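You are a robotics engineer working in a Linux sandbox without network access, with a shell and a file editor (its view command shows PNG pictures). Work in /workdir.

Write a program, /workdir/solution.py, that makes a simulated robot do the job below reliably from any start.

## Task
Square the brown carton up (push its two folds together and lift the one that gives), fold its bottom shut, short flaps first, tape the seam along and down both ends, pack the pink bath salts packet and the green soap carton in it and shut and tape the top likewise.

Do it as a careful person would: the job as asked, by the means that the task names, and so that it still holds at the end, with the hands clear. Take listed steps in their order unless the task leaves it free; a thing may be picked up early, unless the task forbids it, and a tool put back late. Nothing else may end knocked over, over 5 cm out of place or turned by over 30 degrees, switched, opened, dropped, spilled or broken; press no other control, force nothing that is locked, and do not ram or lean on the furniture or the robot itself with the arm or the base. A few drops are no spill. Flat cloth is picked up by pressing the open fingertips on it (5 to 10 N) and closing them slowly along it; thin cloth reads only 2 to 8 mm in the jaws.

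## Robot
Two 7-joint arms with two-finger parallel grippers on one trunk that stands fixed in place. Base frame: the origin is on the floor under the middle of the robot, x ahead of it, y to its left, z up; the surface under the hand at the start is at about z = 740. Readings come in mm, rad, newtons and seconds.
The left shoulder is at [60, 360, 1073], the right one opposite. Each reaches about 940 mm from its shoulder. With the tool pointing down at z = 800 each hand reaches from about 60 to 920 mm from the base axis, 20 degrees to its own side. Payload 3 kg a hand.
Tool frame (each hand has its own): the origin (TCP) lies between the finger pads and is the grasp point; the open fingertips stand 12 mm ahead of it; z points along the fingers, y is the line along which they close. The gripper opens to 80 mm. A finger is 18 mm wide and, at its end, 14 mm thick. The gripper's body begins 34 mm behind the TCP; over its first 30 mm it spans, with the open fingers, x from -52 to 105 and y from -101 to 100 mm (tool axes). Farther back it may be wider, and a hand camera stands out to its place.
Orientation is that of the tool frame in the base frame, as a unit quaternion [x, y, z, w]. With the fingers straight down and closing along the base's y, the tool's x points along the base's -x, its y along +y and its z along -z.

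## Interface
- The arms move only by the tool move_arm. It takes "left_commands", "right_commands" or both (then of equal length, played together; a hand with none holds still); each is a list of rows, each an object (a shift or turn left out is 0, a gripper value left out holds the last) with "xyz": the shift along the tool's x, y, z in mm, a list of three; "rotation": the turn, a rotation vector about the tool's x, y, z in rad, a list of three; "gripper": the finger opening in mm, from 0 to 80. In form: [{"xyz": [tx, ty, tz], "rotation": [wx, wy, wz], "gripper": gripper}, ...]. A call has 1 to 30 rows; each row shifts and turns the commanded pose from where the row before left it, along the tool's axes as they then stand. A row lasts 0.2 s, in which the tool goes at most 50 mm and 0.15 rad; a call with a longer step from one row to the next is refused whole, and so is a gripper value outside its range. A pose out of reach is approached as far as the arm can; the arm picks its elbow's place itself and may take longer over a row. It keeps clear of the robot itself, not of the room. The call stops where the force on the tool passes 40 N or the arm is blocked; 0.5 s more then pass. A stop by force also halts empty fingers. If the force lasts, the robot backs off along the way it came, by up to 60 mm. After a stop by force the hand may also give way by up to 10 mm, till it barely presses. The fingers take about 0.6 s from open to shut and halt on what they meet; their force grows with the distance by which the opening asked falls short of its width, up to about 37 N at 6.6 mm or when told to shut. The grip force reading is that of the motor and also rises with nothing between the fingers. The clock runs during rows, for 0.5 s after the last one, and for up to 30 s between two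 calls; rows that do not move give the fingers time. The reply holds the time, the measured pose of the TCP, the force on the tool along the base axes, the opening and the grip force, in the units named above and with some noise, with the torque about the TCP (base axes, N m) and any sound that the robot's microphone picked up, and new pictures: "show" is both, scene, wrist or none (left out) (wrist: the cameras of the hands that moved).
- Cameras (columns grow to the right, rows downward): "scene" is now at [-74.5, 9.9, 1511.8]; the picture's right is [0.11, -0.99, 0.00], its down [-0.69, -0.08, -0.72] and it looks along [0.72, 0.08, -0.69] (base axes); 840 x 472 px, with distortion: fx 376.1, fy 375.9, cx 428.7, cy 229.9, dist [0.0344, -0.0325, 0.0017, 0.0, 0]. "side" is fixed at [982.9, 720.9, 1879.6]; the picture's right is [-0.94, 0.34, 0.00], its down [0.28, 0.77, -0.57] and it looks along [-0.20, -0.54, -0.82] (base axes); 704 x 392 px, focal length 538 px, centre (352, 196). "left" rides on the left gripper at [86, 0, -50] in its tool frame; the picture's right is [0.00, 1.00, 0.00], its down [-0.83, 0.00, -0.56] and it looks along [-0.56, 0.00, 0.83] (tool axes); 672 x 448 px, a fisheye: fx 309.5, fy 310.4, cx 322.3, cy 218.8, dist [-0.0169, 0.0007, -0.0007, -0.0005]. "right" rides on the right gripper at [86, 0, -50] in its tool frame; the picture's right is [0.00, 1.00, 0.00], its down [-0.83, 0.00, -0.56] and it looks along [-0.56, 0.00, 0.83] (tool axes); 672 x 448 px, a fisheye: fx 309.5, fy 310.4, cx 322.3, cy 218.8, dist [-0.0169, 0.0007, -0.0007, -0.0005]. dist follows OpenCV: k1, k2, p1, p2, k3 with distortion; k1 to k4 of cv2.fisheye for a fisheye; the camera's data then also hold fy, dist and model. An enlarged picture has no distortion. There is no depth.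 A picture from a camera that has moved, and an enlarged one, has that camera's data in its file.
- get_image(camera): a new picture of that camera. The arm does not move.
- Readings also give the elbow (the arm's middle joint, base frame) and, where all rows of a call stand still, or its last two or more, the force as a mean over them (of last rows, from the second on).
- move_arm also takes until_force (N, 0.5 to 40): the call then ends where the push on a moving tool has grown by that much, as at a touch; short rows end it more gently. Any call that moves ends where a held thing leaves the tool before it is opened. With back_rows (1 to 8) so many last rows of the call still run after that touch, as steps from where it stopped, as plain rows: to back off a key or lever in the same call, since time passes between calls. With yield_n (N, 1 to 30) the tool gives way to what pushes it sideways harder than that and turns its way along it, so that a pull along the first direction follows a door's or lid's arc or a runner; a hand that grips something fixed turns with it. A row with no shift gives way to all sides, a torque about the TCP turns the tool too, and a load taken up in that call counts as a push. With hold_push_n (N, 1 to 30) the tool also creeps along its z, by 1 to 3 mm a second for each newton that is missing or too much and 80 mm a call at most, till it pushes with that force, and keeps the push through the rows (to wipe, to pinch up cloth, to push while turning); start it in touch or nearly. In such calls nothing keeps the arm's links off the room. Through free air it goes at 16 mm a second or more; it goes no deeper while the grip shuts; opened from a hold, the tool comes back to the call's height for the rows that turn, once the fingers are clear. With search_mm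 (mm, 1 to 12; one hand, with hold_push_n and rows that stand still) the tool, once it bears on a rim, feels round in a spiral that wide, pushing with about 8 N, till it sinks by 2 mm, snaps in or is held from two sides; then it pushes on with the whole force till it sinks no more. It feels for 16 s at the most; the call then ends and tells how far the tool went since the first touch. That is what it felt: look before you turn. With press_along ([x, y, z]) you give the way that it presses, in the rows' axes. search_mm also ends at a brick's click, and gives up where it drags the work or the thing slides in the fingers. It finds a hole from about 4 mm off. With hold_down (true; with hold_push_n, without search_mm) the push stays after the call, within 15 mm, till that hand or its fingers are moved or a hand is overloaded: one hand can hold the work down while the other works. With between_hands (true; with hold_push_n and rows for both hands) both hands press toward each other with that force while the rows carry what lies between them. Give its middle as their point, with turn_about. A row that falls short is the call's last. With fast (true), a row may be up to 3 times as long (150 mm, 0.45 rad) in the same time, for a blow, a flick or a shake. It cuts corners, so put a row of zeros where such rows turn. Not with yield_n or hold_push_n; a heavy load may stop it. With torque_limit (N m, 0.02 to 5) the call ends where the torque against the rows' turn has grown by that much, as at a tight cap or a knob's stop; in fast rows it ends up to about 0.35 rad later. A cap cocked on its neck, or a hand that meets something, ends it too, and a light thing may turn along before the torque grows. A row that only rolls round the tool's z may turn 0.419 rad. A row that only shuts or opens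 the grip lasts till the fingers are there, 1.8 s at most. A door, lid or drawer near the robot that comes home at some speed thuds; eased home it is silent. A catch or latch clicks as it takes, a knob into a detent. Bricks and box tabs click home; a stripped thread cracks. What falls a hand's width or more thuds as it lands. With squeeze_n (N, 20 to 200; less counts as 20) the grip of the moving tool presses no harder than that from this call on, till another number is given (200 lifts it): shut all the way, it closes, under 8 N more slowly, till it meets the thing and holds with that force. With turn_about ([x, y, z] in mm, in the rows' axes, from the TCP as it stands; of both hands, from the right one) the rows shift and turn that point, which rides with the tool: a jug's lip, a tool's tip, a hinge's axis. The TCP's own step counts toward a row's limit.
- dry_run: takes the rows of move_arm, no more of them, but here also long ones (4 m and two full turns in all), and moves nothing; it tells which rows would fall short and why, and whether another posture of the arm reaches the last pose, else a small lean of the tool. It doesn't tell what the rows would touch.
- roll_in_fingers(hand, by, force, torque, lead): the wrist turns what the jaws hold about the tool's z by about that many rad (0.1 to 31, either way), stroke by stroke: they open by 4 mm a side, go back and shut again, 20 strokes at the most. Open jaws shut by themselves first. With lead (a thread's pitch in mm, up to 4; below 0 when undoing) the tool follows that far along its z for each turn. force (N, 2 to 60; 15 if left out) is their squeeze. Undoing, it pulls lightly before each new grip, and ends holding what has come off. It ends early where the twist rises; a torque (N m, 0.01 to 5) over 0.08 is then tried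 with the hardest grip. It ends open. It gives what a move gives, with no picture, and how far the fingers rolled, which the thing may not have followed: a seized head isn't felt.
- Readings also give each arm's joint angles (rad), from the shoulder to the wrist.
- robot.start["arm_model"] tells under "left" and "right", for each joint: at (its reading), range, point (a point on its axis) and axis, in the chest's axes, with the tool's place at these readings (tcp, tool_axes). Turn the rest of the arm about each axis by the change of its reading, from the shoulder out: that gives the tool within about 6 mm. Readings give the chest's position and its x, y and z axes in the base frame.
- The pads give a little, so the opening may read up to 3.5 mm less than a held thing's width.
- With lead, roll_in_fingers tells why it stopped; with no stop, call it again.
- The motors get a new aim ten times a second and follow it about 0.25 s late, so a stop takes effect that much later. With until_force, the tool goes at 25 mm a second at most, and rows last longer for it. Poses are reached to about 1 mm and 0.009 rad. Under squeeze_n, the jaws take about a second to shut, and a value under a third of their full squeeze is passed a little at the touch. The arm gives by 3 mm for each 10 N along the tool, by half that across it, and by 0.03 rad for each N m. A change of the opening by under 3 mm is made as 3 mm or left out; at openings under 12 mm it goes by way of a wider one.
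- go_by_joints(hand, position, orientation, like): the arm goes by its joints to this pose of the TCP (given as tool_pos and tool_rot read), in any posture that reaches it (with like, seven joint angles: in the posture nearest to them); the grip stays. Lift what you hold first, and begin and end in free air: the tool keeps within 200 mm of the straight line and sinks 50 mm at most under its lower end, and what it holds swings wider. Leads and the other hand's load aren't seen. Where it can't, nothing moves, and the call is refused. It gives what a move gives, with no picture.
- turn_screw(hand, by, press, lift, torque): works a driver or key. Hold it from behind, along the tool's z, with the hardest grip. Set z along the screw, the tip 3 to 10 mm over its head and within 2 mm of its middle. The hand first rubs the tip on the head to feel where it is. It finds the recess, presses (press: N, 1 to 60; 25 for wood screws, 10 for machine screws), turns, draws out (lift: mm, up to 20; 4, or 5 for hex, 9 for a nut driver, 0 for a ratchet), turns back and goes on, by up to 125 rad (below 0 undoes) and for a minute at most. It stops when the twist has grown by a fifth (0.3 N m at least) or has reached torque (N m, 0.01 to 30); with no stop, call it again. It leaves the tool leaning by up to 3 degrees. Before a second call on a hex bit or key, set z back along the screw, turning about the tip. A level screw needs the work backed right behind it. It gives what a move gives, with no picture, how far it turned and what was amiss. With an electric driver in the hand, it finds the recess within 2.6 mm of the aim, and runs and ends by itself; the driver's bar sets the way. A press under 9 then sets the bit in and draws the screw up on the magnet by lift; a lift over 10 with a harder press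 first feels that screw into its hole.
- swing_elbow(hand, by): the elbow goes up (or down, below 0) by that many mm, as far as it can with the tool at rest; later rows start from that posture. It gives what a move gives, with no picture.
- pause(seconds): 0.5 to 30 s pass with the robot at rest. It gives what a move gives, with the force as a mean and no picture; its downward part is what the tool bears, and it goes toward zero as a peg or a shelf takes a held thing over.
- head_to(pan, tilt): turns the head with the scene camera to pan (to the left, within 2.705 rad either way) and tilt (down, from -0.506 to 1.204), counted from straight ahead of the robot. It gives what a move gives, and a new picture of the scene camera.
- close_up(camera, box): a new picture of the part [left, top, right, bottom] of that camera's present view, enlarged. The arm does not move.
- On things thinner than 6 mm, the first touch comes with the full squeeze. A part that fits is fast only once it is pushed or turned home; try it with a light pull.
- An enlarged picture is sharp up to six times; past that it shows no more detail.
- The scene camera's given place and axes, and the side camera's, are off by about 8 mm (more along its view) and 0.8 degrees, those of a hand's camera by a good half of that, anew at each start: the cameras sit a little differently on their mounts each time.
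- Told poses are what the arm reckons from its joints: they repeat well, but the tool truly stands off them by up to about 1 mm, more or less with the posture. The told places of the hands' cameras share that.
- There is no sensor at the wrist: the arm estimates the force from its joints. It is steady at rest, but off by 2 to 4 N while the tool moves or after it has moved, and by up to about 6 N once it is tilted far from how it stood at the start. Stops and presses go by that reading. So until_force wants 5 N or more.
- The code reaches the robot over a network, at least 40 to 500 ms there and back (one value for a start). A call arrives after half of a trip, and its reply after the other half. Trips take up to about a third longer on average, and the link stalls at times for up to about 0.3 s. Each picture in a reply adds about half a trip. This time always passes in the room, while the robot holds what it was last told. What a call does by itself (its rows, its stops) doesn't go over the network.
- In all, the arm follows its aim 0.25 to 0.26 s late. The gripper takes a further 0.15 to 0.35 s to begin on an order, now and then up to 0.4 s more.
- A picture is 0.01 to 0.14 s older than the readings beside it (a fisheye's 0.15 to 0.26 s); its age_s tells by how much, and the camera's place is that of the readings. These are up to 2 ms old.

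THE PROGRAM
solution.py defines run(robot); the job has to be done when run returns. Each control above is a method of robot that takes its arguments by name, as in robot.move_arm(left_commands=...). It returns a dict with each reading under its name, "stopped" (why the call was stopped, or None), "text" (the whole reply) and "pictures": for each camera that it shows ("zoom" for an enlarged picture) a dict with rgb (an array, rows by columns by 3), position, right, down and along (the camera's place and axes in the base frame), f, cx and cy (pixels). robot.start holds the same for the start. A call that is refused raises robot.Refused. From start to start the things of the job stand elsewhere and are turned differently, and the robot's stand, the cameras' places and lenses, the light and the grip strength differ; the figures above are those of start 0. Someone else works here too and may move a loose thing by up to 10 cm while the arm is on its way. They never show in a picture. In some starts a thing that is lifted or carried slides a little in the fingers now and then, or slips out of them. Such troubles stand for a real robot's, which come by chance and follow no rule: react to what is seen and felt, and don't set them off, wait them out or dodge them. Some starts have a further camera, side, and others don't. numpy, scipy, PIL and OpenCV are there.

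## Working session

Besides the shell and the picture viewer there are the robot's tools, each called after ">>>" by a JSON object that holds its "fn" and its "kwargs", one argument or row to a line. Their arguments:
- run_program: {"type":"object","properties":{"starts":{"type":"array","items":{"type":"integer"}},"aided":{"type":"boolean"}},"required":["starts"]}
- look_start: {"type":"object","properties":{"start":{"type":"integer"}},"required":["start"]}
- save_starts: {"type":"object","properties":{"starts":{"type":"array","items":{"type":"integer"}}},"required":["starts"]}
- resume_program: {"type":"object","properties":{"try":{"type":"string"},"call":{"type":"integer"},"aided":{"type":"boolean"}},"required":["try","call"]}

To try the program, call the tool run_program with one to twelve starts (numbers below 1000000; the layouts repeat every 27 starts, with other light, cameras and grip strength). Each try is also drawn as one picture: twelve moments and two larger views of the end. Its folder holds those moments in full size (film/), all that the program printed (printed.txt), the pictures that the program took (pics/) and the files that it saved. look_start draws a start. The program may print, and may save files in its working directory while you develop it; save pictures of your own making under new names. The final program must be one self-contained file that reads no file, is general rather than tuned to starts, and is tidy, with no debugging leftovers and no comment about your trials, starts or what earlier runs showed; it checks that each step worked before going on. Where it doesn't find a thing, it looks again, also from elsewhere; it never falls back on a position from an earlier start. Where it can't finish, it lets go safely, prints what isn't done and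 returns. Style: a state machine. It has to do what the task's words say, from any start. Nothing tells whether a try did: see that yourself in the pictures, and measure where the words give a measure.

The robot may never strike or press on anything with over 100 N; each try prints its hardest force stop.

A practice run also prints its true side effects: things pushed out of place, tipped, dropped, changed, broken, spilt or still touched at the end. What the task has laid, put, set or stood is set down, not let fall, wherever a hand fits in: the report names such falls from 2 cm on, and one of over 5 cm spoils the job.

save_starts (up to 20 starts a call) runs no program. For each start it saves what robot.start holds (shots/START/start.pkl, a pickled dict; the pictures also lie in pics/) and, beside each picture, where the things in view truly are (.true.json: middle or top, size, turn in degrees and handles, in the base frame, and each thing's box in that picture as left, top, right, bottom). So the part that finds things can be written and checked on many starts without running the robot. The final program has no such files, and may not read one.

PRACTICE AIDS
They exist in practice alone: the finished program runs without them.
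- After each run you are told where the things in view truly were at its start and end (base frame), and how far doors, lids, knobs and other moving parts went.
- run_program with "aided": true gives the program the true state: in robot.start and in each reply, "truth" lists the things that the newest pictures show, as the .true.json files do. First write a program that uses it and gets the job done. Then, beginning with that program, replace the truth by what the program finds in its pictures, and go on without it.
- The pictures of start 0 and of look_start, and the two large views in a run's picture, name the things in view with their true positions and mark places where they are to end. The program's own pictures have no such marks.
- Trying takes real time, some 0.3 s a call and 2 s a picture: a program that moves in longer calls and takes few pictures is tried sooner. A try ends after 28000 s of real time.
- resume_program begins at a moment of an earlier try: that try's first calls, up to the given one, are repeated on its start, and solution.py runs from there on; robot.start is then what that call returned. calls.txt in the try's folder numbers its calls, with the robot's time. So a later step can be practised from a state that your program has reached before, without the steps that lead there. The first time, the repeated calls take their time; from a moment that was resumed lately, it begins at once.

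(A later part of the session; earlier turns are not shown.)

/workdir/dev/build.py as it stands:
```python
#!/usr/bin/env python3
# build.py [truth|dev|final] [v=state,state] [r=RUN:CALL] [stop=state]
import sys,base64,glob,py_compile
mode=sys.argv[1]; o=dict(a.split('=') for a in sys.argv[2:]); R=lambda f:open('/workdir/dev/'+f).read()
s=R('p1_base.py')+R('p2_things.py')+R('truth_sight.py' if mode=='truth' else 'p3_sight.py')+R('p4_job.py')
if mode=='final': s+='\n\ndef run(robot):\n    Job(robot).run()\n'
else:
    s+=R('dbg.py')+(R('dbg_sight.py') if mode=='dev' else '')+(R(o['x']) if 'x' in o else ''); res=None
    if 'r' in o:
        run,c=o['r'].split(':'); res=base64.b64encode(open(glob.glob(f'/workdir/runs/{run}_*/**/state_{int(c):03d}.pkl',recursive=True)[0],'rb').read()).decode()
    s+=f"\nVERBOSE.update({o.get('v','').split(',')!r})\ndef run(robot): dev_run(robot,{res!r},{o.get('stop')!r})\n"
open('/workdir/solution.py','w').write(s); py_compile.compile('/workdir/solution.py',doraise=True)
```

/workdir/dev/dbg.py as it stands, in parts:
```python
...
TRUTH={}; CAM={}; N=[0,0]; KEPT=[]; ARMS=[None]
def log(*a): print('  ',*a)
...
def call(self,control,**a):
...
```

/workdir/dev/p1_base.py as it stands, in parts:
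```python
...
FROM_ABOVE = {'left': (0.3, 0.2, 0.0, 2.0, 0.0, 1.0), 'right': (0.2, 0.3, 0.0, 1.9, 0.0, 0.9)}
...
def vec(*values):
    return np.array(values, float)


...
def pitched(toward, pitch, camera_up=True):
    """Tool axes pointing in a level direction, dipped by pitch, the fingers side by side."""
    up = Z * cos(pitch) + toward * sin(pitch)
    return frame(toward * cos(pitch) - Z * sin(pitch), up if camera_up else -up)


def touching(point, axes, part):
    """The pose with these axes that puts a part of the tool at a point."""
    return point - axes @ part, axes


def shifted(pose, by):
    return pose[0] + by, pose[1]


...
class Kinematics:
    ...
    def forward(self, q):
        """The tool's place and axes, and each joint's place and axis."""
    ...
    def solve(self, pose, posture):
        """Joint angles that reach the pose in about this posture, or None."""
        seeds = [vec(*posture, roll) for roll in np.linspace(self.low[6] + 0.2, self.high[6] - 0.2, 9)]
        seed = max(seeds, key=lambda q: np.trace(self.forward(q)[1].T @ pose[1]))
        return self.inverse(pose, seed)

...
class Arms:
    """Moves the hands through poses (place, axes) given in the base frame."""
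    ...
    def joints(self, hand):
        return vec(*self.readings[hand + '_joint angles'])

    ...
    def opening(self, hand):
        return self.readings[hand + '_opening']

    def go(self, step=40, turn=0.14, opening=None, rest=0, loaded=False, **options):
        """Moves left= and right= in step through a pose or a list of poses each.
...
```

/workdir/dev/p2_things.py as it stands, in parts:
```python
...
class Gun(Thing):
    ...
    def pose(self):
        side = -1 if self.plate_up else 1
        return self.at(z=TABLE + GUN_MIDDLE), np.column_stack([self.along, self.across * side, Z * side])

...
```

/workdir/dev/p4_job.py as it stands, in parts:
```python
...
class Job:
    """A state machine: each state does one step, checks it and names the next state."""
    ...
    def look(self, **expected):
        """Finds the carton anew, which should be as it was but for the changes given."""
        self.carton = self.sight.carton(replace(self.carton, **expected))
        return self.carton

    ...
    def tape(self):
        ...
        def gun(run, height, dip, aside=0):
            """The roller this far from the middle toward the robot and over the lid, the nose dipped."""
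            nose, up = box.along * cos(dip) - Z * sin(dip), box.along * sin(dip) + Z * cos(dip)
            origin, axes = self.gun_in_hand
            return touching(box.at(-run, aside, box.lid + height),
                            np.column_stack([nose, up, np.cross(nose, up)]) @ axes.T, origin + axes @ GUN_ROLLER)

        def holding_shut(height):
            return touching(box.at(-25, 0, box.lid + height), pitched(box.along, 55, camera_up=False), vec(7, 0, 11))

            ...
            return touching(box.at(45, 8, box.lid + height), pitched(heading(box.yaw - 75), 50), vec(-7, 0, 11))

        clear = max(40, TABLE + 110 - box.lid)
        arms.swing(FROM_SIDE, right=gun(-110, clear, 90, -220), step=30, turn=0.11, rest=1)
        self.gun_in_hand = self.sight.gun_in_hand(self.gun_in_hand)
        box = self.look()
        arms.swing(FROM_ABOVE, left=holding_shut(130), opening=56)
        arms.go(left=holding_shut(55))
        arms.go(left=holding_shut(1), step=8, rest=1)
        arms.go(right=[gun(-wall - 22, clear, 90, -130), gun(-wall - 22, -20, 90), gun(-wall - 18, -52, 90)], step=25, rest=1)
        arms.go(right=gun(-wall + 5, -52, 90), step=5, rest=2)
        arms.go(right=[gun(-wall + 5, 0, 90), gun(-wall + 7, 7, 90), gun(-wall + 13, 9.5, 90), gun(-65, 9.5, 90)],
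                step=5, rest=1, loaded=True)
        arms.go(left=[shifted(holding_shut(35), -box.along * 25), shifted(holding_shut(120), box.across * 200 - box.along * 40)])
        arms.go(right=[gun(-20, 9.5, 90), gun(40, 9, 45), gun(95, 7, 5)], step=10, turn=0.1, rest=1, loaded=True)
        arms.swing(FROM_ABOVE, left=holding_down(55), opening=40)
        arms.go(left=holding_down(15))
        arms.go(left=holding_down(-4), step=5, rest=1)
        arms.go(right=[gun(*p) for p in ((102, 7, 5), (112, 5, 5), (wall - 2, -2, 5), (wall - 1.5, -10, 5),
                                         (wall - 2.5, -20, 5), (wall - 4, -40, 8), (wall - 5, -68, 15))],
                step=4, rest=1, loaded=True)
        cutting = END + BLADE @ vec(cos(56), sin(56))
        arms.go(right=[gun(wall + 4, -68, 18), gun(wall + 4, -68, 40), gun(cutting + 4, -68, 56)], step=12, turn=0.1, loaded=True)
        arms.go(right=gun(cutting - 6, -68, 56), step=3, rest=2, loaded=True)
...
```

View /workdir/runs/040_start2/film.png

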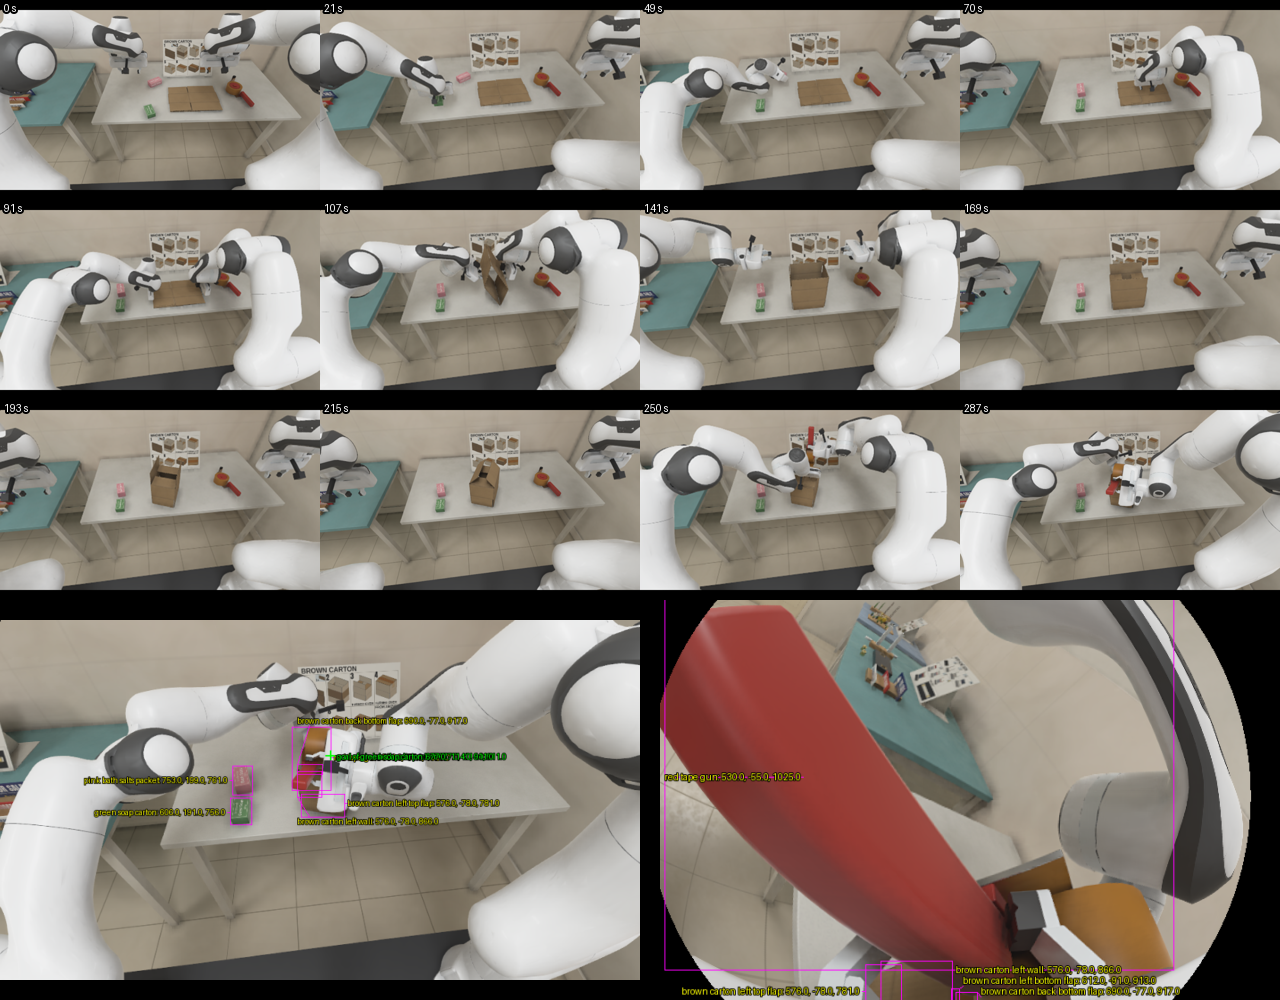

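```bash
cd /workdir/dev; cat >> dbg.py <<'E'
TRACE=set()
_call2=Arms.call
def call2(self,control,**a):
    r=_call2(self,control,**a)
    if control=='move_arm' and STATE[0] in TRACE:
        q=_call2(self,'get_image',camera='scene'); t=TRUTH['brown carton inside']; t2=TRUTH['brown carton']; log('      box',t['top'],t['yaw'],t2['centre'],t['n']==N[1])
    return r
Arms.call=call2
E
python3 - <<'E'
s=open('/workdir/dev/build.py').read()
s=s.replace("""s+=f"\\nVERBOSE.update(""","""s+=f"\\nTRACE.update({o.get('t','').split(',')!r})\\nVERBOSE.update(""")
open('/workdir/dev/build.py','w').write(s)
s=open('/workdir/dev/p4_job.py').read()
s=s.replace("""        arms.go(right=[gun(-20, 9.5, 90), gun(40, 9, 45), gun(95, 7, 5)], step=10, turn=0.1, rest=1, loaded=True)
""","""        arms.go(right=gun(-20, 9.5, 90), step=10, rest=1, loaded=True)
        arms.go(right=[gun(40, 9, 45), gun(85, 7, 5)], step=10, turn=0.1, rest=1, loaded=True)
        box = self.look()
""")
s=s.replace("pitched(box.along, 55, camera_up=False), vec(7, 0, 11))","pitched(box.along, 76, camera_up=False), vec(6, 0, 12))")
open('/workdir/dev/p4_job.py','w').write(s)
E
./build.py truth v=tape,return_gun,turn_over,open_long,open_short,pack t=tape r=040:96; cat e16.py e17.py
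```

```text
def run(robot):
    b=Bot(robot); b.note(robot.pause(seconds=0.5))
    for k in('scene','side'): CAM0[k]={a:v for a,v in b.pic(k).items() if a!='rgb'}
    C=V(664.3,-189.5,920); t=-rot(Z,-19)@X; d=np.cross(t,Z)
    p,R=b.pose('right'); b.cmd['right']=(p-Z*4,R)
    def st(k):
        b.show(k,''); print(b.last['right_wrist_torque'],texts(b),end=' '); b.zoom_at('left',C+t*115-Z*20,65); print(b.truth['brown carton inside']['top'],b.truth['red tape gun']['centre'])
    G=lambda s,z,e:gunpose(C+t*s+Z*z,t,e)
    R=pitched(-d,8); k=R@V(-9,0,9)
    L=lambda z:(C+d*70+t*135+Z*z-k,R)
    b.go(left=L(25),grip={'left':80}); b.go(left=L(-8),step=5,hold=2); b.show('hold2')
    e=0
    b.go(right=[G(40,9,45),G(102,7,e)],step=6,hold=2); st('end')
    b.go(right=[G(112,5,e),G(118,-2,e),G(119,-10,e)],step=3,hold=2); st('corner')
    for s,z in((118,-20),(116.5,-35),(115,-55)):
        b.go(right=G(s,z,e),step=4,hold=2); st(z)
    b.go(right=G(135,-55,e),step=3,hold=2); st('off')
def run(robot):
    b=Bot(robot); b.note(robot.pause(seconds=0.5))
    for k in('scene','side'): CAM0[k]={a:v for a,v in b.pic(k).items() if a!='rgb'}
    C=V(667,-190,920); t=-rot(Z,-19)@X; d=np.cross(t,Z)
    def st(k):
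        b.show(k,''); print(b.last['right_wrist_torque'],texts(b),end=' '); b.zoom_at('left',C+t*115-Z*40,45); print(b.truth['brown carton inside']['top'],b.truth['red tape gun']['centre'])
    G=lambda s,z,e:gunpose(C+t*s+Z*z,t,e)
    for e in (50,60,70,80):
        a=np.radians(e); s=108.3+max(12,-11*np.cos(a)+25*np.sin(a))-2
        b.go(right=G(s,-55,e),step=8,turn=0.05,hold=2); st(e)
    b.go(right=G(145,-55,80),step=4,hold=2); st('off')
    b.go(right=G(180,-30,80),step=4,hold=2); st('off')
    b.zoom_at('scene',C+t*108-Z*30,80)
```

>>> {"fn": "resume_program", "kwargs": {
  "try": "040_start2",
  "call": 96,
  "aided": true
}}

```text
start 2: the program ran to its end; ended at 284 s after 32 calls; force stops 1, the hardest at 44 N; side effects: carton back bottom is still touched; tape gun is still touched; carton is still touched; picture: runs/041_start2/film.png
truly, at the start (base frame, mm): brown carton middle [705.0, -175.0, 742.0], turned -90.0 degrees; pink bath salts packet middle [881.0, 32.0, 761.0], turned -58.0 degrees; brown carton inside top [660.0, -175.0, 818.0], turned -90.0 degrees; green soap carton middle [578.0, 64.0, 756.0], turned 20.0 degrees; brown carton back bottom flap middle [616.0, -325.0, 751.0], turned to 0.0 degrees (shut 90.0, open 0.0); brown carton right bottom flap middle [620.0, -355.0, 744.0], turned to -0.0 degrees (shut 90.0, open 0.0); brown carton back wall middle [705.0, -325.0, 751.0], turned to 178.0 degrees (shut 90.0, open 0.0); brown carton front bottom flap middle [616.0, -175.0, 742.0], turned to 0.0 degrees (shut 90.0, open 0.0); brown carton back top flap middle [794.0, -325.0, 751.0], turned to 0.0 degrees (shut 90.0, open 0.0); brown carton left bottom flap middle [620.0, -145.0, 748.0], turned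 to 0.0 degrees (shut 90.0, open 0.0); brown carton left wall middle [705.0, -145.0, 748.0], turned to 2.0 degrees (shut 90.0, open 0.0); brown carton front top flap middle [794.0, -175.0, 742.0], turned to 0.0 degrees (shut 90.0, open 0.0); brown carton left top flap middle [790.0, -145.0, 748.0], turned to 0.0 degrees (shut 90.0, open 0.0); red tape gun middle [744.0, -586.0, 769.0], turned 10.0 degrees
truly, at the end (base frame, mm): brown carton middle [478.0, -85.0, 863.0], turned -31.0 degrees; pink bath salts packet middle [753.0, 199.0, 761.0], turned 10.0 degrees; brown carton inside top [512.0, -19.0, 912.0], turned -31.0 degrees; green soap carton middle [606.0, 191.0, 756.0], turned 0.0 degrees; red tape gun middle [483.0, -48.0, 993.0], turned -20.0 degrees; brown carton right bottom flap middle [569.0, -55.0, 922.0], turned to 89.9 degrees (shut 90.0, open 0.0); brown carton back bottom flap middle [530.0, 21.0, 943.0], turned to 53.9 degrees (shut 90.0, open 0.0); brown carton front bottom flap middle [489.0, -54.0, 928.0], turned to 71.9 degrees (shut 90.0, open 0.0); brown carton left bottom flap middle [452.0, 17.0, 909.0], turned to 88.2 degrees (shut 90.0, open 0.0); brown carton right wall middle [607.0, -74.0, 879.0], turned to 90.9 degrees (shut 90.0, open 0.0); brown carton back wall middle [555.0, 48.0, 873.0], turned to 89.1 degrees (shut 90.0, open 0.0); brown carton left wall middle [425.0, 36.0, 857.0], turned to 90.9 degrees (shut 90.0, open 0.0); brown carton right top flap middle [618.0, -74.0, 795.0], turned to -0.0 degrees (shut 90.0, open 0.0); brown carton back top flap middle [565.0, 48.0, 785.0], turned to -0.0 degrees (shut 90.0, open 0.0); brown carton front top flap middle [490.0, -83.0, 775.0], turned to 4.3 degrees (shut 90.0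, open 0.0); brown carton left top flap middle [436.0, 36.0, 773.0], turned to 0.0 degrees (shut 90.0, open 0.0)
truly, parts that move: brown carton back bottom flap turns from 90 (shut) to 0 (open) degrees: 0 at the start, 0 to 87.5 on the way, 53.9 at the end; brown carton right bottom flap turns from 90 (shut) to 0 (open) degrees: -0 at the start, -0 to 162 on the way, 89.9 at the end; brown carton back wall turns from 90 (shut) to 0 (open) degrees: 178 at the start, 89.1 to 178 on the way, 89.1 at the end; brown carton front bottom flap turns from 90 (shut) to 0 (open) degrees: 0 at the start, 0 to 85.7 on the way, 71.9 at the end; brown carton back top flap turns from 90 (shut) to 0 (open) degrees: 0 at the start, 0 to 2.9 on the way, -0 at the end; brown carton left bottom flap turns from 90 (shut) to 0 (open) degrees: 0 at the start, 0 to 153.2 on the way, 88.2 at the end; brown carton left wall turns from 90 (shut) to 0 (open) degrees: 2 at the start, 2 to 90.9 on the way, 90.9 at the end; brown carton front top flap turns from 90 (shut) to 0 (open) degrees: 0 at the start, -1.2 to 4.3 on the way, 4.3 at the end
tape #97 t229
   #98 R747,-372,1140 F3,-6,-3 o22
         box [685.0, -118.0, 911.0] -20.0 [659.0, -190.0, 866.0] True
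   look 687,-119 y-20.0 down c88 L43,44 S88,90 off 2
   #103 L666,-111,1062 F-1,0,-2 o56
         box [685.0, -118.0, 911.0] -20.0 [659.0, -190.0, 866.0] True
   #105 L667,-111,986 F0,-1,-2 o56
         box [685.0, -118.0, 911.0] -20.0 [659.0, -190.0, 866.0] True
   #107 L667,-112,939 F1,-0,12 o55
         box [685.0, -120.0, 911.0] -20.0 [659.0, -192.0, 866.0] True
   #109 R851,-175,1048 F0,-4,-0 o22
         box [685.0, -120.0, 911.0] -20.0 [659.0, -192.0, 866.0] True
   #111 R830,-167,1048 F3,-4,-2 o22
         box [685.0, -120.0, 911.0] -20.0 [658.0, -192.0, 866.0] True
   #113 R785,-152,1111 F12,-7,1 o25
         box [683.0, -120.0, 911.0] -21.0 [656.0, -192.0, 866.0] True
   #115 L700,92,1047 F0,-0,-1 o56
         box [653.0, -66.0, 911.0] -27.0 [618.0, -134.0, 866.0] True
   #117 R740,-134,1108 F1,-4,-1 o22
         box [616.0, -49.0, 911.0] -28.0 [580.0, -116.0, 866.0] True
   #119 R571,-73,1082 F3,-3,0 o22
         box [566.0, -23.0, 911.0] -32.0 [525.0, -88.0, 866.0] True
   #121 R441,-26,979 F-1,-6,13 o22
         box [511.0, -14.0, 913.0] -30.0 [479.0, -81.0, 863.0] True
   look 517,-15 y-30.0 down c90 L72,47 S88,90 off 199
   #125 L562,-25,987 F5,4,1 o40
         box [511.0, -17.0, 913.0] -31.0 [478.0, -83.0, 863.0] True
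   #127 L564,-28,982 F0,2,4 o40
         box [512.0, -19.0, 912.0] -31.0 [478.0, -85.0, 863.0] True
 tape: the arm was stopped: stopped in row 2 (left hand): the force on the tool passed its limit at 44 N (the readings are from after the stop); the commanded pose is now the measured one
TROUBLE the arm was stopped: stopped in row 2 (left hand): the force on the tool passed its limit at 44 N (the readings are from after the stop); the commanded pose is now the measured one #128 [-0.1  0.4  0.6  2.   0.7  0.8  1.4] [ 0.2  0.   0.3  2.7  2.3  1.2 -1.2]
```

```bash
cd /workdir/dev; python3 - <<'E'
s=open('/workdir/dev/p4_job.py').read()
s=s.replace("holding_shut(1), step=8","holding_shut(-7), step=8")
s=s.replace("gun(-wall + 7, 7, 90), gun(-wall + 13, 9.5, 90), gun(-65, 9.5, 90)]","gun(-wall + 7, 7.5, 90), gun(-wall + 14, 10.5, 90), gun(-90, 9, 90), gun(-65, 9, 90)]")
s=s.replace("arms.go(left=[shifted(holding_shut(35), -box.along * 25), shifted(holding_shut(120), box.across * 200 - box.along * 40)])","arms.go(left=[shifted(holding_shut(65), -box.along * 35), shifted(holding_shut(120), box.across * 200 - box.along * 40)])")
open('/workdir/dev/p4_job.py','w').write(s)
E
./build.py truth v=tape,return_gun,turn_over,open_long,open_short,pack t=tape r=040:96
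```

```text
(no output)
```

>>> {"fn": "resume_program", "kwargs": {
  "try": "040_start2",
  "call": 96,
  "aided": true
}}

```text
start 2: the program ran to its end; ended at 320 s after 49 calls; force stops 0; side effects: none; picture: runs/042_start2/film.png
truly, at the start (base frame, mm): brown carton middle [705.0, -175.0, 742.0], turned -90.0 degrees; pink bath salts packet middle [881.0, 32.0, 761.0], turned -58.0 degrees; brown carton inside top [660.0, -175.0, 818.0], turned -90.0 degrees; green soap carton middle [578.0, 64.0, 756.0], turned 20.0 degrees; brown carton back bottom flap middle [616.0, -325.0, 751.0], turned to 0.0 degrees (shut 90.0, open 0.0); brown carton right bottom flap middle [620.0, -355.0, 744.0], turned to -0.0 degrees (shut 90.0, open 0.0); brown carton back wall middle [705.0, -325.0, 751.0], turned to 178.0 degrees (shut 90.0, open 0.0); brown carton front bottom flap middle [616.0, -175.0, 742.0], turned to 0.0 degrees (shut 90.0, open 0.0); brown carton back top flap middle [794.0, -325.0, 751.0], turned to 0.0 degrees (shut 90.0, open 0.0); brown carton left bottom flap middle [620.0, -145.0, 748.0], turned to 0.0 degrees (shut 90.0, open 0.0); brown carton left wall middle [705.0, -145.0, 748.0], turned to 2.0 degrees (shut 90.0, open 0.0); brown carton front top flap middle [794.0, -175.0, 742.0], turned to 0.0 degrees (shut 90.0, open 0.0); brown carton left top flap middle [790.0, -145.0, 748.0], turned to 0.0 degrees (shut 90.0, open 0.0); red tape gun middle [744.0, -586.0, 769.0], turned 10.0 degrees
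truly, at the end (base frame, mm): brown carton middle [668.0, -195.0, 866.0], turned -19.0 degrees; pink bath salts packet middle [753.0, 199.0, 761.0], turned 10.0 degrees; brown carton inside top [692.0, -122.0, 911.0], turned -19.0 degrees; green soap carton middle [606.0, 191.0, 756.0], turned 0.0 degrees; red tape gun middle [747.0, -702.0, 771.0], turned 14.0 degrees
truly, parts that move: brown carton back bottom flap turns from 90 (shut) to 0 (open) degrees: 0 at the start, 0 to 90.3 on the way, 90.3 at the end; brown carton right bottom flap turns from 90 (shut) to 0 (open) degrees: -0 at the start, -0 to 90.4 on the way, 90.4 at the end; brown carton back wall turns from 90 (shut) to 0 (open) degrees: 178 at the start, 91.5 to 178 on the way, 91.5 at the end; brown carton front bottom flap turns from 90 (shut) to 0 (open) degrees: 0 at the start, 0 to 90.3 on the way, 90.2 at the end; brown carton back top flap turns from 90 (shut) to 0 (open) degrees: 0 at the start, 0 to 2.1 on the way, 0.6 at the end; brown carton left bottom flap turns from 90 (shut) to 0 (open) degrees: 0 at the start, 0 to 90.3 on the way, 90 at the end; brown carton left wall turns from 90 (shut) to 0 (open) degrees: 2 at the start, 2 to 88.5 on the way, 88.5 at the end; brown carton front top flap turns from 90 (shut) to 0 (open) degrees: 0 at the start, -0.7 to 0.8 on the way, 0.5 at the end
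, -118.0, 911.0] -20.0 [659.0, -190.0, 866.0] True
   #105 L666,-111,988 F1,-1,-0 o56
         box [685.0, -118.0, 911.0] -20.0 [659.0, -190.0, 866.0] True
   #107 L667,-113,933 F-2,1,14 o55
         box [685.0, -120.0, 911.0] -20.0 [659.0, -192.0, 866.0] True
   #109 R851,-175,1047 F1,-3,1 o22
         box [685.0, -120.0, 911.0] -20.0 [659.0, -192.0, 866.0] True
   #111 R830,-168,1049 F4,-4,-1 o22
         box [685.0, -120.0, 911.0] -20.0 [659.0, -192.0, 866.0] True
   #113 R782,-149,1113 F4,-4,8 o22
         box [685.0, -120.0, 911.0] -20.0 [659.0, -192.0, 866.0] True
   #115 L697,91,1045 F-1,-1,-1 o56
         box [685.0, -119.0, 911.0] -20.0 [659.0, -191.0, 866.0] True
   #117 R739,-134,1112 F2,-3,10 o22
         box [685.0, -119.0, 911.0] -20.0 [659.0, -191.0, 866.0] True
   #119 R571,-73,1083 F2,-4,5 o23
         box [685.0, -119.0, 911.0] -20.0 [659.0, -191.0, 866.0] True
   #121 R441,-27,976 F1,-3,4 o22
         box [685.0, -119.0, 911.0] -20.0 [659.0, -191.0, 866.0] True
   look 687,-120 y-20.0 down c88 L90,90 S90,90 off 1
   #125 L732,-125,986 F2,0,-0 o40
         box [685.0, -119.0, 911.0] -20.0 [659.0, -191.0, 866.0] True
   #127 L732,-126,946 F2,-1,1 o40
         box [685.0, -119.0, 911.0] -20.0 [659.0, -191.0, 866.0] True
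   #129 L733,-126,933 F-1,2,10 o40
         box [685.0, -120.0, 911.0] -20.0 [658.0, -192.0, 866.0] True
   #131 R422,-21,930 F-6,-2,2 o22
         box [686.0, -120.0, 911.0] -20.0 [660.0, -192.0, 866.0] True
   #133 R499,-48,1021 F-6,-2,2 o22
         box [686.0, -120.0, 911.0] -20.0 [660.0, -192.0, 866.0] True
   #135 R508,-50,1022 F-12,1,6 o22
         box [693.0, -122.0, 911.0] -19.0 [669.0, -195.0, 866.0] True
   #137 R471,-38,1025 F1,-4,-1 o22
         box [693.0, -122.0, 911.0] -19.0 [669.0, -195.0, 866.0] True
   #139 L670,1,1036 F1,-0,0 o40
         box [692.0, -122.0, 911.0] -19.0 [668.0, -195.0, 866.0] True
   #141 L401,431,1101 F0,0,0 o40
         box [692.0, -122.0, 911.0] -19.0 [668.0, -195.0, 866.0] True
   #143 R564,-304,1144 F1,-3,-0 o22
         box [692.0, -122.0, 911.0] -19.0 [668.0, -195.0, 866.0] True
 return_gun #144 t313
   #145 R705,-610,955 F-0,-1,-1 o0
 return_gun: the arm was stopped: stopped in row 24 (right hand): the held thing left the tool; the commanded pose is now the measured one
TROUBLE the arm was stopped: stopped in row 24 (right hand): the held thing left the tool; the commanded pose is now the measured one #145 [-0.3 -0.7  0.1  2.6  0.   1.2 -0.2] [-0.2  0.6 -0.3  1.6  0.2  1.  -0.6]
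```

```bash
cd /workdir/dev; cat > x1.py <<'E'
def _rg(self):
    arms=self.arms
    (place, axes), (origin, held) = self.gun_home.pose, self.gun_in_hand
    goal=touching(place + Z * 190, axes @ held.T, origin)
    model, start, p0 = arms.model['right'], arms.joints('right'), arms.pose('right')[0]
    end = model.solve(goal, FROM_ABOVE['right'])
    def show():
        arms.call('get_image',camera='right'); t=TRUTH['red tape gun']; p,R=arms.pose('right')
        log('gun in tool',R.T@(vec(*t['centre'])-p),'want',origin,'open',arms.opening('right'),arms.readings['right_grip_force'],'tq',R.T@vec(*arms.readings['right_wrist_torque'])*100)
    show()
    for f in (0.2,0.4,0.6,0.8,1):
        arms.go(right=(p0+(goal[0]-p0)*f,model.forward(start+(end-start)*f)[1] if f<1 else goal[1]),step=30,turn=0.11); show()
    for k in range(3):
        arms.call('pause',seconds=5); show()
    return _rg0(self)
_rg0=Job.return_gun
Job.return_gun=_rg
E
./build.py truth v=return_gun,turn_over,open_long,open_short,pack x=x1.py r=042:144
```

```text
(no output)
```

>>> {"fn": "resume_program", "kwargs": {
  "try": "042_start2",
  "call": 144,
  "aided": true
}}

```text
start 2: the program ran to its end; ended at 681 s after 161 calls; force stops 0; side effects: carton back top is still touched; tape gun is still touched; picture: runs/043_start2/film.png
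truly, at the start (base frame, mm): brown carton middle [705.0, -175.0, 742.0], turned -90.0 degrees; pink bath salts packet middle [881.0, 32.0, 761.0], turned -58.0 degrees; brown carton inside top [660.0, -175.0, 818.0], turned -90.0 degrees; green soap carton middle [578.0, 64.0, 756.0], turned 20.0 degrees; brown carton back bottom flap middle [616.0, -325.0, 751.0], turned to 0.0 degrees (shut 90.0, open 0.0); brown carton right bottom flap middle [620.0, -355.0, 744.0], turned to -0.0 degrees (shut 90.0, open 0.0); brown carton back wall middle [705.0, -325.0, 751.0], turned to 178.0 degrees (shut 90.0, open 0.0); brown carton front bottom flap middle [616.0, -175.0, 742.0], turned to 0.0 degrees (shut 90.0, open 0.0); brown carton back top flap middle [794.0, -325.0, 751.0], turned to 0.0 degrees (shut 90.0, open 0.0); brown carton left bottom flap middle [620.0, -145.0, 748.0], turned to 0.0 degrees (shut 90.0, open 0.0); brown carton left wall middle [705.0, -145.0, 748.0], turned to 2.0 degrees (shut 90.0, open 0.0); brown carton front top flap middle [794.0, -175.0, 742.0], turned to 0.0 degrees (shut 90.0, open 0.0); brown carton left top flap middle [790.0, -145.0, 748.0], turned to 0.0 degrees (shut 90.0, open 0.0); red tape gun middle [744.0, -586.0, 769.0], turned 10.0 degrees
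truly, at the end (base frame, mm): brown carton middle [654.0, -197.0, 792.0], turned 159.0 degrees; pink bath salts packet middle [684.0, -112.0, 764.0], turned 69.0 degrees; green soap carton middle [683.0, -113.0, 801.0], turned 69.0 degrees; brown carton back top flap middle [691.0, -88.0, 843.0], turned to 90.3 degrees (shut 90.0, open 0.0); brown carton front top flap middle [667.0, -161.0, 843.0], turned to 90.3 degrees (shut 90.0, open 0.0); red tape gun middle [463.0, -44.0, 916.0], turned -20.0 degrees; brown carton back wall middle [705.0, -52.0, 792.0], turned to 91.4 degrees (shut 90.0, open 0.0); brown carton right top flap middle [615.0, -99.0, 839.0], turned to 90.1 degrees (shut 90.0, open 0.0); brown carton left bottom flap middle [743.0, -149.0, 745.0], turned to 89.7 degrees (shut 90.0, open 0.0); brown carton back bottom flap middle [691.0, -88.0, 742.0], turned to 90.0 degrees (shut 90.0, open 0.0); brown carton front bottom flap middle [667.0, -161.0, 742.0], turned to 90.0 degrees (shut 90.0, open 0.0); brown carton right bottom flap middle [615.0, -99.0, 745.0], turned to 89.7 degrees (shut 90.0, open 0.0); brown carton right wall middle [579.0, -86.0, 792.0], turned to 88.6 degrees (shut 90.0, open 0.0); carton leaflet middle [1069.0, -250.0, 873.0], turned -90.0 degrees
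truly, parts that move: brown carton back bottom flap turns from 90 (shut) to 0 (open) degrees: 0 at the start, 0 to 90.3 on the way, 90 at the end; brown carton right bottom flap turns from 90 (shut) to 0 (open) degrees: -0 at the start, -0 to 90.4 on the way, 89.7 at the end; brown carton back wall turns from 90 (shut) to 0 (open) degrees: 178 at the start, 91.4 to 178 on the way, 91.4 at the end; brown carton front bottom flap turns from 90 (shut) to 0 (open) degrees: 0 at the start, 0 to 90.3 on the way, 90 at the end; brown carton back top flap turns from 90 (shut) to 0 (open) degrees: 0 at the start, -52.2 to 90.4 on the way, 90.3 at the end; brown carton left bottom flap turns from 90 (shut) to 0 (open) degrees: 0 at the start, 0 to 90.3 on the way, 89.7 at the end; brown carton left wall turns from 90 (shut) to 0 (open) degrees: 2 at the start, 2 to 88.6 on the way, 88.6 at the end; brown carton front top flap turns from 90 (shut) to 0 (open) degrees: 0 at the start, -53.4 to 90.4 on the way, 90.3 at the end
4 y-19.0 up c90 L-27,-27 S0,0 off 1
 turn_across #188 t408 open_short #195 t431
   look 627,-128 y-92.0 up c90 L-27,-27 S0,0 off 4
   #198 L631,-25,1032 F0,-0,-0 o0 R624,-230,1031 F1,-3,2 o0
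   #199 L629,-44,897 F1,-1,2 o0 R625,-212,896 F-0,-2,2 o0
   #200 L631,-6,896 F2,-5,3 o0 R622,-247,896 F-0,5,1 o0
   #201 L631,-27,1030 F1,0,-1 o0 R623,-228,1030 F0,-3,-1 o0
   #202 L399,430,1100 F1,-2,-0 o0 R400,-560,1100 F-1,-1,-1 o0
   look 627,-129 y-93.0 up c90 L-27,-27 S-12,-9 off 1
 pack #204 t448
   #206 L737,202,945 F1,1,1 o70
   #207 L766,202,857 F0,1,-0 o70
   #209 L759,200,812 F1,2,-1 o70
   #210 L752,199,778 F2,1,1 o70
   #211 L753,199,778 F1,1,1 o51
   #212 L756,200,796 F0,-0,-3 o51
   look 627,-127 y-93.0 up c88 L-25,-24 S-9,-9 off 2
   #215 L756,200,970 F0,1,-2 o51
   #216 L640,-128,971 F0,-0,-3 o51
   #217 L640,-129,879 F0,1,-2 o51
   #218 L640,-127,788 F1,0,-1 o51
   #219 L640,-127,789 F1,0,0 o66
   #220 L640,-127,970 F-0,-1,-1 o66
   #221 L402,431,1100 F1,-0,-0 o66
 pack #221 t486
   #223 L588,191,937 F2,2,-1 o72
   #224 L620,191,846 F1,0,0 o72
   #226 L612,191,803 F0,-0,-0 o72
   #227 L606,191,767 F2,1,1 o72
   #228 L606,191,767 F2,1,1 o0
 pack: the fingers did not close on the green packet (opening 0)
recover #228 t502 pack #232 t510
   #234 L651,126,935 F0,-0,1 o70
   #235 L682,126,847 F1,0,0 o70
   #237 L673,126,803 F-1,-0,-0 o70
   #238 L667,126,767 F0,0,1 o70
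   #239 L667,126,768 F1,1,-0 o54
   #240 L670,126,786 F-0,-0,-2 o54
   look 627,-127 y-93.0 up c88 L-25,-24 S-9,-9 off 0
   #243 L670,127,959 F0,-1,-1 o54
   #244 L640,-129,961 F0,2,-1 o54
   #245 L640,-127,906 F1,1,-1 o54
   #246 L640,-128,815 F-1,1,-2 o54
   #247 L640,-128,816 F-2,1,-1 o68
   #248 L639,-128,960 F-1,2,-2 o68
   #249 L400,430,1101 F2,-0,-2 o68
 pack #249 t545
 fold_short #249 t545   look 627,-129 y-93.0 up c90 L-25,-24 S-9,-9 off 2
   look 627,-130 y-93.0 up c90 L-25,-24 S85,85 off 1
 turn_ahead #260 t567 fold_long #267 t592   look 681,-125 y-21.0 up c90 L-25,-24 S85,85 off 1
   look 682,-125 y-21.0 up c90 L47,47 S85,85 off 1
 take_gun #277 t615 tape #285 t629   look 680,-125 y-21.0 up c89 L44,43 S88,89 off 2
   look 680,-125 y-21.0 up c89 L90,90 S90,91 off 0
   #305 right hand out of reach, approached as far as the arm can: row 4 (row 4: joint 2, 6 at its end (1 is at the shoulder); short by 5.0 mm and 0.017 rad)
 tape: the right hand fell short of its aim
TROUBLE the right hand fell short of its aim #305 [0.4 1.1 0.2 1.  0.6 0.8 1.6] [-1.   1.7  1.   2.7 -0.8 -0.6  0.3]
```

```bash
cd /workdir/runs/043_start2; head -60 printed.txt; ls film; python3 - <<'E'
import pickle,glob,numpy as np
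np.set_printoptions(precision=2,suppress=True,linewidth=200)
for f in sorted(glob.glob('look_*.pkl'))+sorted(glob.glob('../042_start2/look_*.pkl')):
    d=pickle.load(open(f,'rb')); print(f,d['kind'],np.array(d['readings']['right_joint angles']),d['readings']['right_elbow'])
S=pickle.load(open('/workdir/shots/2/start.pkl','rb')); print(np.array(S['arm_model']['right']['range']).T)
E
```

```text
return_gun #145 t315
   gun in tool [-39.6  16.5  -2. ] want [-40.   16.5  -3. ] open 21.8 39.9 tq [30.  35.7 16.9]
   #147 R592,-366,1105 F2,-4,0 o22
   gun in tool [-39.2  16.5  -1.8] want [-40.   16.5  -3. ] open 21.8 40.1 tq [29.5 49.  16.2]
   #149 R621,-425,1068 F0,-4,1 o22
   gun in tool [-39.6  17.   -2.5] want [-40.   16.5  -3. ] open 21.8 39.6 tq [17.5 30.4  4.9]
   #151 R650,-487,1032 F-2,-2,-2 o22
   gun in tool [-39.6  17.3  -2. ] want [-40.   16.5  -3. ] open 21.8 39.9 tq [-6.1 26.3  0.2]
   #153 R679,-548,993 F0,-3,-6 o22
   gun in tool [-39.7  17.2  -2.2] want [-40.   16.5  -3. ] open 21.8 39.6 tq [-43.9  25.2  -5.8]
   #155 R707,-609,956 F-0,-0,-4 o22
   gun in tool [-40.1  17.3  -1.5] want [-40.   16.5  -3. ] open 21.8 40.2 tq [  5.9  13.2 -12.9]
   gun in tool [-39.9  17.3  -1.5] want [-40.   16.5  -3. ] open 21.8 40.0 tq [  8.8  19.9 -18.9]
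   gun in tool [-39.8  17.3  -1.5] want [-40.   16.5  -3. ] open 21.8 40.2 tq [  8.8  19.8 -17.9]
   gun in tool [-39.8  17.3  -1.5] want [-40.   16.5  -3. ] open 21.8 39.5 tq [  9.3  16.9 -18.9]
   #163 R707,-609,956 F1,-1,-5 o22
   #164 R708,-609,797 F-1,0,-5 o22
   #165 R708,-610,767 F-1,-0,-1 o22
   #166 R708,-610,767 F-2,-0,-0 o55
   #167 R708,-610,916 F-0,-0,-4 o55
   #168 R401,-559,1099 F-1,-3,-0 o55
   look 693,-122 y-19.0 down c90 L90,90 S90,90 off 7
 turn_over #170 t359
   #171 L746,37,1045 F1,2,0 o70 R638,-284,1048 F-0,-2,2 o70
   #172 L731,-13,850 F1,-1,1 o70 R655,-232,848 F0,-3,5 o70
   #173 L724,-35,849 F5,10,0 o70 R664,-210,849 F-4,-12,6 o70
   #174 L723,-36,924 F5,9,-0 o70 R664,-208,924 F-4,-12,3 o70
   #175 L690,-38,924 F4,10,-0 o70 R632,-210,924 F-1,-14,3 o70
   #176 L690,-36,816 F2,9,1 o70 R632,-212,816 F-2,-12,5 o70
   #177 L698,-13,815 F1,-1,1 o70 R622,-235,817 F1,-2,3 o70
   #178 L720,46,1041 F2,-1,0 o70 R600,-296,1041 F-1,-2,3 o70
   #179 L400,430,1100 F1,-2,-1 o70 R401,-560,1098 F-2,-1,-2 o70
 open_long #179 t389
   look 660,-124 y-19.0 up c90 L0,0 S0,0 off 1
   #182 L685,-55,1038 F2,0,-0 o0 R637,-191,1038 F-1,-2,2 o0
   #183 L676,-75,902 F0,-2,1 o0 R643,-174,902 F-0,0,-0 o0
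   #184 L698,-19,889 F-2,-5,5 o0 R624,-230,889 F0,4,7 o0
   #185 L684,-57,1038 F-0,1,-1 o0 R637,-190,1038 F-2,-2,-3 o0
   #186 L400,431,1098 F1,-2,-1 o0 R401,-560,1100 F-2,-0,0 o0
   look 661,-124 y-19.0 up c90 L-27,-27 S0,0 off 1
 turn_across #188 t408 open_short #195 t431
   look 627,-128 y-92.0 up c90 L-27,-27 S0,0 off 4
   #198 L631,-25,1032 F0,-0,-0 o0 R624,-230,1031 F1,-3,2 o0
   #199 L629,-44,897 F1,-1,2 o0 R625,-212,896 F-0,-2,2 o0
   #200 L631,-6,896 F2,-5,3 o0 R622,-247,896 F-0,5,1 o0
   #201 L631,-27,1030 F1,0,-1 o0 R623,-228,1030 F0,-3,-1 o0
   #202 L399,430,1100 F1,-2,-0 o0 R400,-560,1100 F-1,-1,-1 o0
   look 627,-129 y-93.0 up c90 L-27,-27 S-12,-9 off 1
 pack #204 t448
   #206 L737,202,945 F1,1,1 o70
   #207 L766,202,857 F0,1,-0 o70
   #209 L759,200,812 F1,2,-1 o70
   #210 L752,199,778 F2,1,1 o70
   #211 L753,199,778 F1,1,1 o51
   #212 L756,200,796 F0,-0,-3 o51
   look 627,-127 y-93.0 up c88 L-25,-24 S-9,-9 off 2
   #215 L756,200,970 F0,1,-2 o51
   #216 L640,-128,971 F0,-0,-3 o51
   #217 L640,-129,879 F0,1,-2 o51
   #218 L640,-127,788 F1,0,-1 o51
00_226s.png
01_277s.png
02_309s.png
03_351s.png
04_390s.png
05_432s.png
06_449s.png
07_510s.png
08_545s.png
09_616s.png
10_637s.png
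11_681s.png
look_170.pkl carton [-0.2  -0.52 -0.3   2.49 -0.16  1.16 -0.39] [-30.9, -366.9, 1386.9]
look_181.pkl carton [-0.07 -0.54 -0.41  2.49 -0.23  1.16 -0.34] [-40.1, -387.0, 1383.0]
look_188.pkl carton [-0.08 -0.53 -0.4   2.48 -0.21  1.17 -0.35] [-37.0, -384.1, 1384.1]
look_197.pkl carton [ 0.22 -0.62 -0.65  2.47 -0.39  1.22 -0.2 ] [-58.1, -438.1, 1368.0]
look_204.pkl carton [ 0.18 -0.61 -0.62  2.47 -0.36  1.22 -0.21] [-56.9, -430.0, 1369.9]
look_205.pkl packet [ 0.18 -0.61 -0.62  2.47 -0.36  1.22 -0.21] [-56.9, -430.0, 1369.9]
look_208.pkl packet [ 0.18 -0.61 -0.62  2.47 -0.36  1.22 -0.21] [-55.9, -430.1, 1369.8]
look_214.pkl carton [ 0.18 -0.61 -0.62  2.47 -0.36  1.22 -0.21] [-55.9, -430.1, 1369.8]
look_222.pkl packet [ 0.18 -0.61 -0.62  2.47 -0.36  1.22 -0.22] [-55.9, -430.1, 1369.8]
look_225.pkl packet [ 0.18 -0.61 -0.62  2.47 -0.36  1.22 -0.22] [-55.9, -430.1, 1369.8]
look_232.pkl packet [ 0.18 -0.61 -0.62  2.47 -0.36  1.22 -0.22] [-55.9, -430.1, 1369.8]
look_233.pkl packet [ 0.18 -0.61 -0.62  2.47 -0.36  1.22 -0.22] [-55.9, -430.1, 1369.8]
look_236.pkl packet [ 0.18 -0.61 -0.62  2.47 -0.36  1.22 -0.22] [-56.0, -430.0, 1370.1]
look_242.pkl carton [ 0.18 -0.61 -0.62  2.47 -0.36  1.22 -0.22] [-56.0, -428.9, 1370.0]
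look_251.pkl carton [ 0.18 -0.61 -0.62  2.47 -0.36  1.22 -0.22] [-56.0, -428.9, 1370.0]
look_260.pkl carton [ 0.19 -0.62 -0.63  2.47 -0.37  1.21 -0.21] [-57.0, -432.0, 1369.0]
look_269.pkl carton [-2.55  0.87  2.23  2.44 -0.66  1.38  0.04] [-78.0, -532.0, 1314.0]
look_277.pkl carton [-2.54  0.88  2.22  2.44 -0.67  1.39  0.04] [-78.9, -534.0, 1311.9]
look_278.pkl gun [-2.54  0.88  2.22  2.44 -0.67  1.39  0.04] [-78.9, -534.0, 1311.9]
look_280.pkl gun [-1.12  0.97  1.02  1.55 -0.88  1.15 -0.08] [246.9, -586.9, 1216.2]
look_287.pkl held [-1.31  1.17  1.36  1.83  0.63  0.82  1.17] [214.0, -627.0, 1179.9]
look_289.pkl carton [-1.31  1.17  1.36  1.83  0.63  0.82  1.17] [214.0, -627.0, 1179.9]
look_301.pkl carton [-0.96  1.72  0.96  2.63 -0.85 -0.58  0.37] [291.0, -570.8, 979.0]
../042_start2/look_100.pkl held [-0.28  0.44 -0.06  1.71  1.61  1.57  1.  ] [259.0, -421.1, 1325.0]
../042_start2/look_102.pkl carton [-0.28  0.44 -0.06  1.71  1.61  1.57  1.  ] [259.0, -421.1, 1325.0]
../042_start2/look_124.pkl carton [ 0.17  0.05  0.3   2.69  2.35  1.27 -1.21] [150.1, -320.1, 1383.9]
[[-2.86 -1.73 -2.86  0.1  -2.86 -0.58 -3.65]
 [ 2.86  1.73  2.86  3.04  2.86  3.12  2.08]]
```

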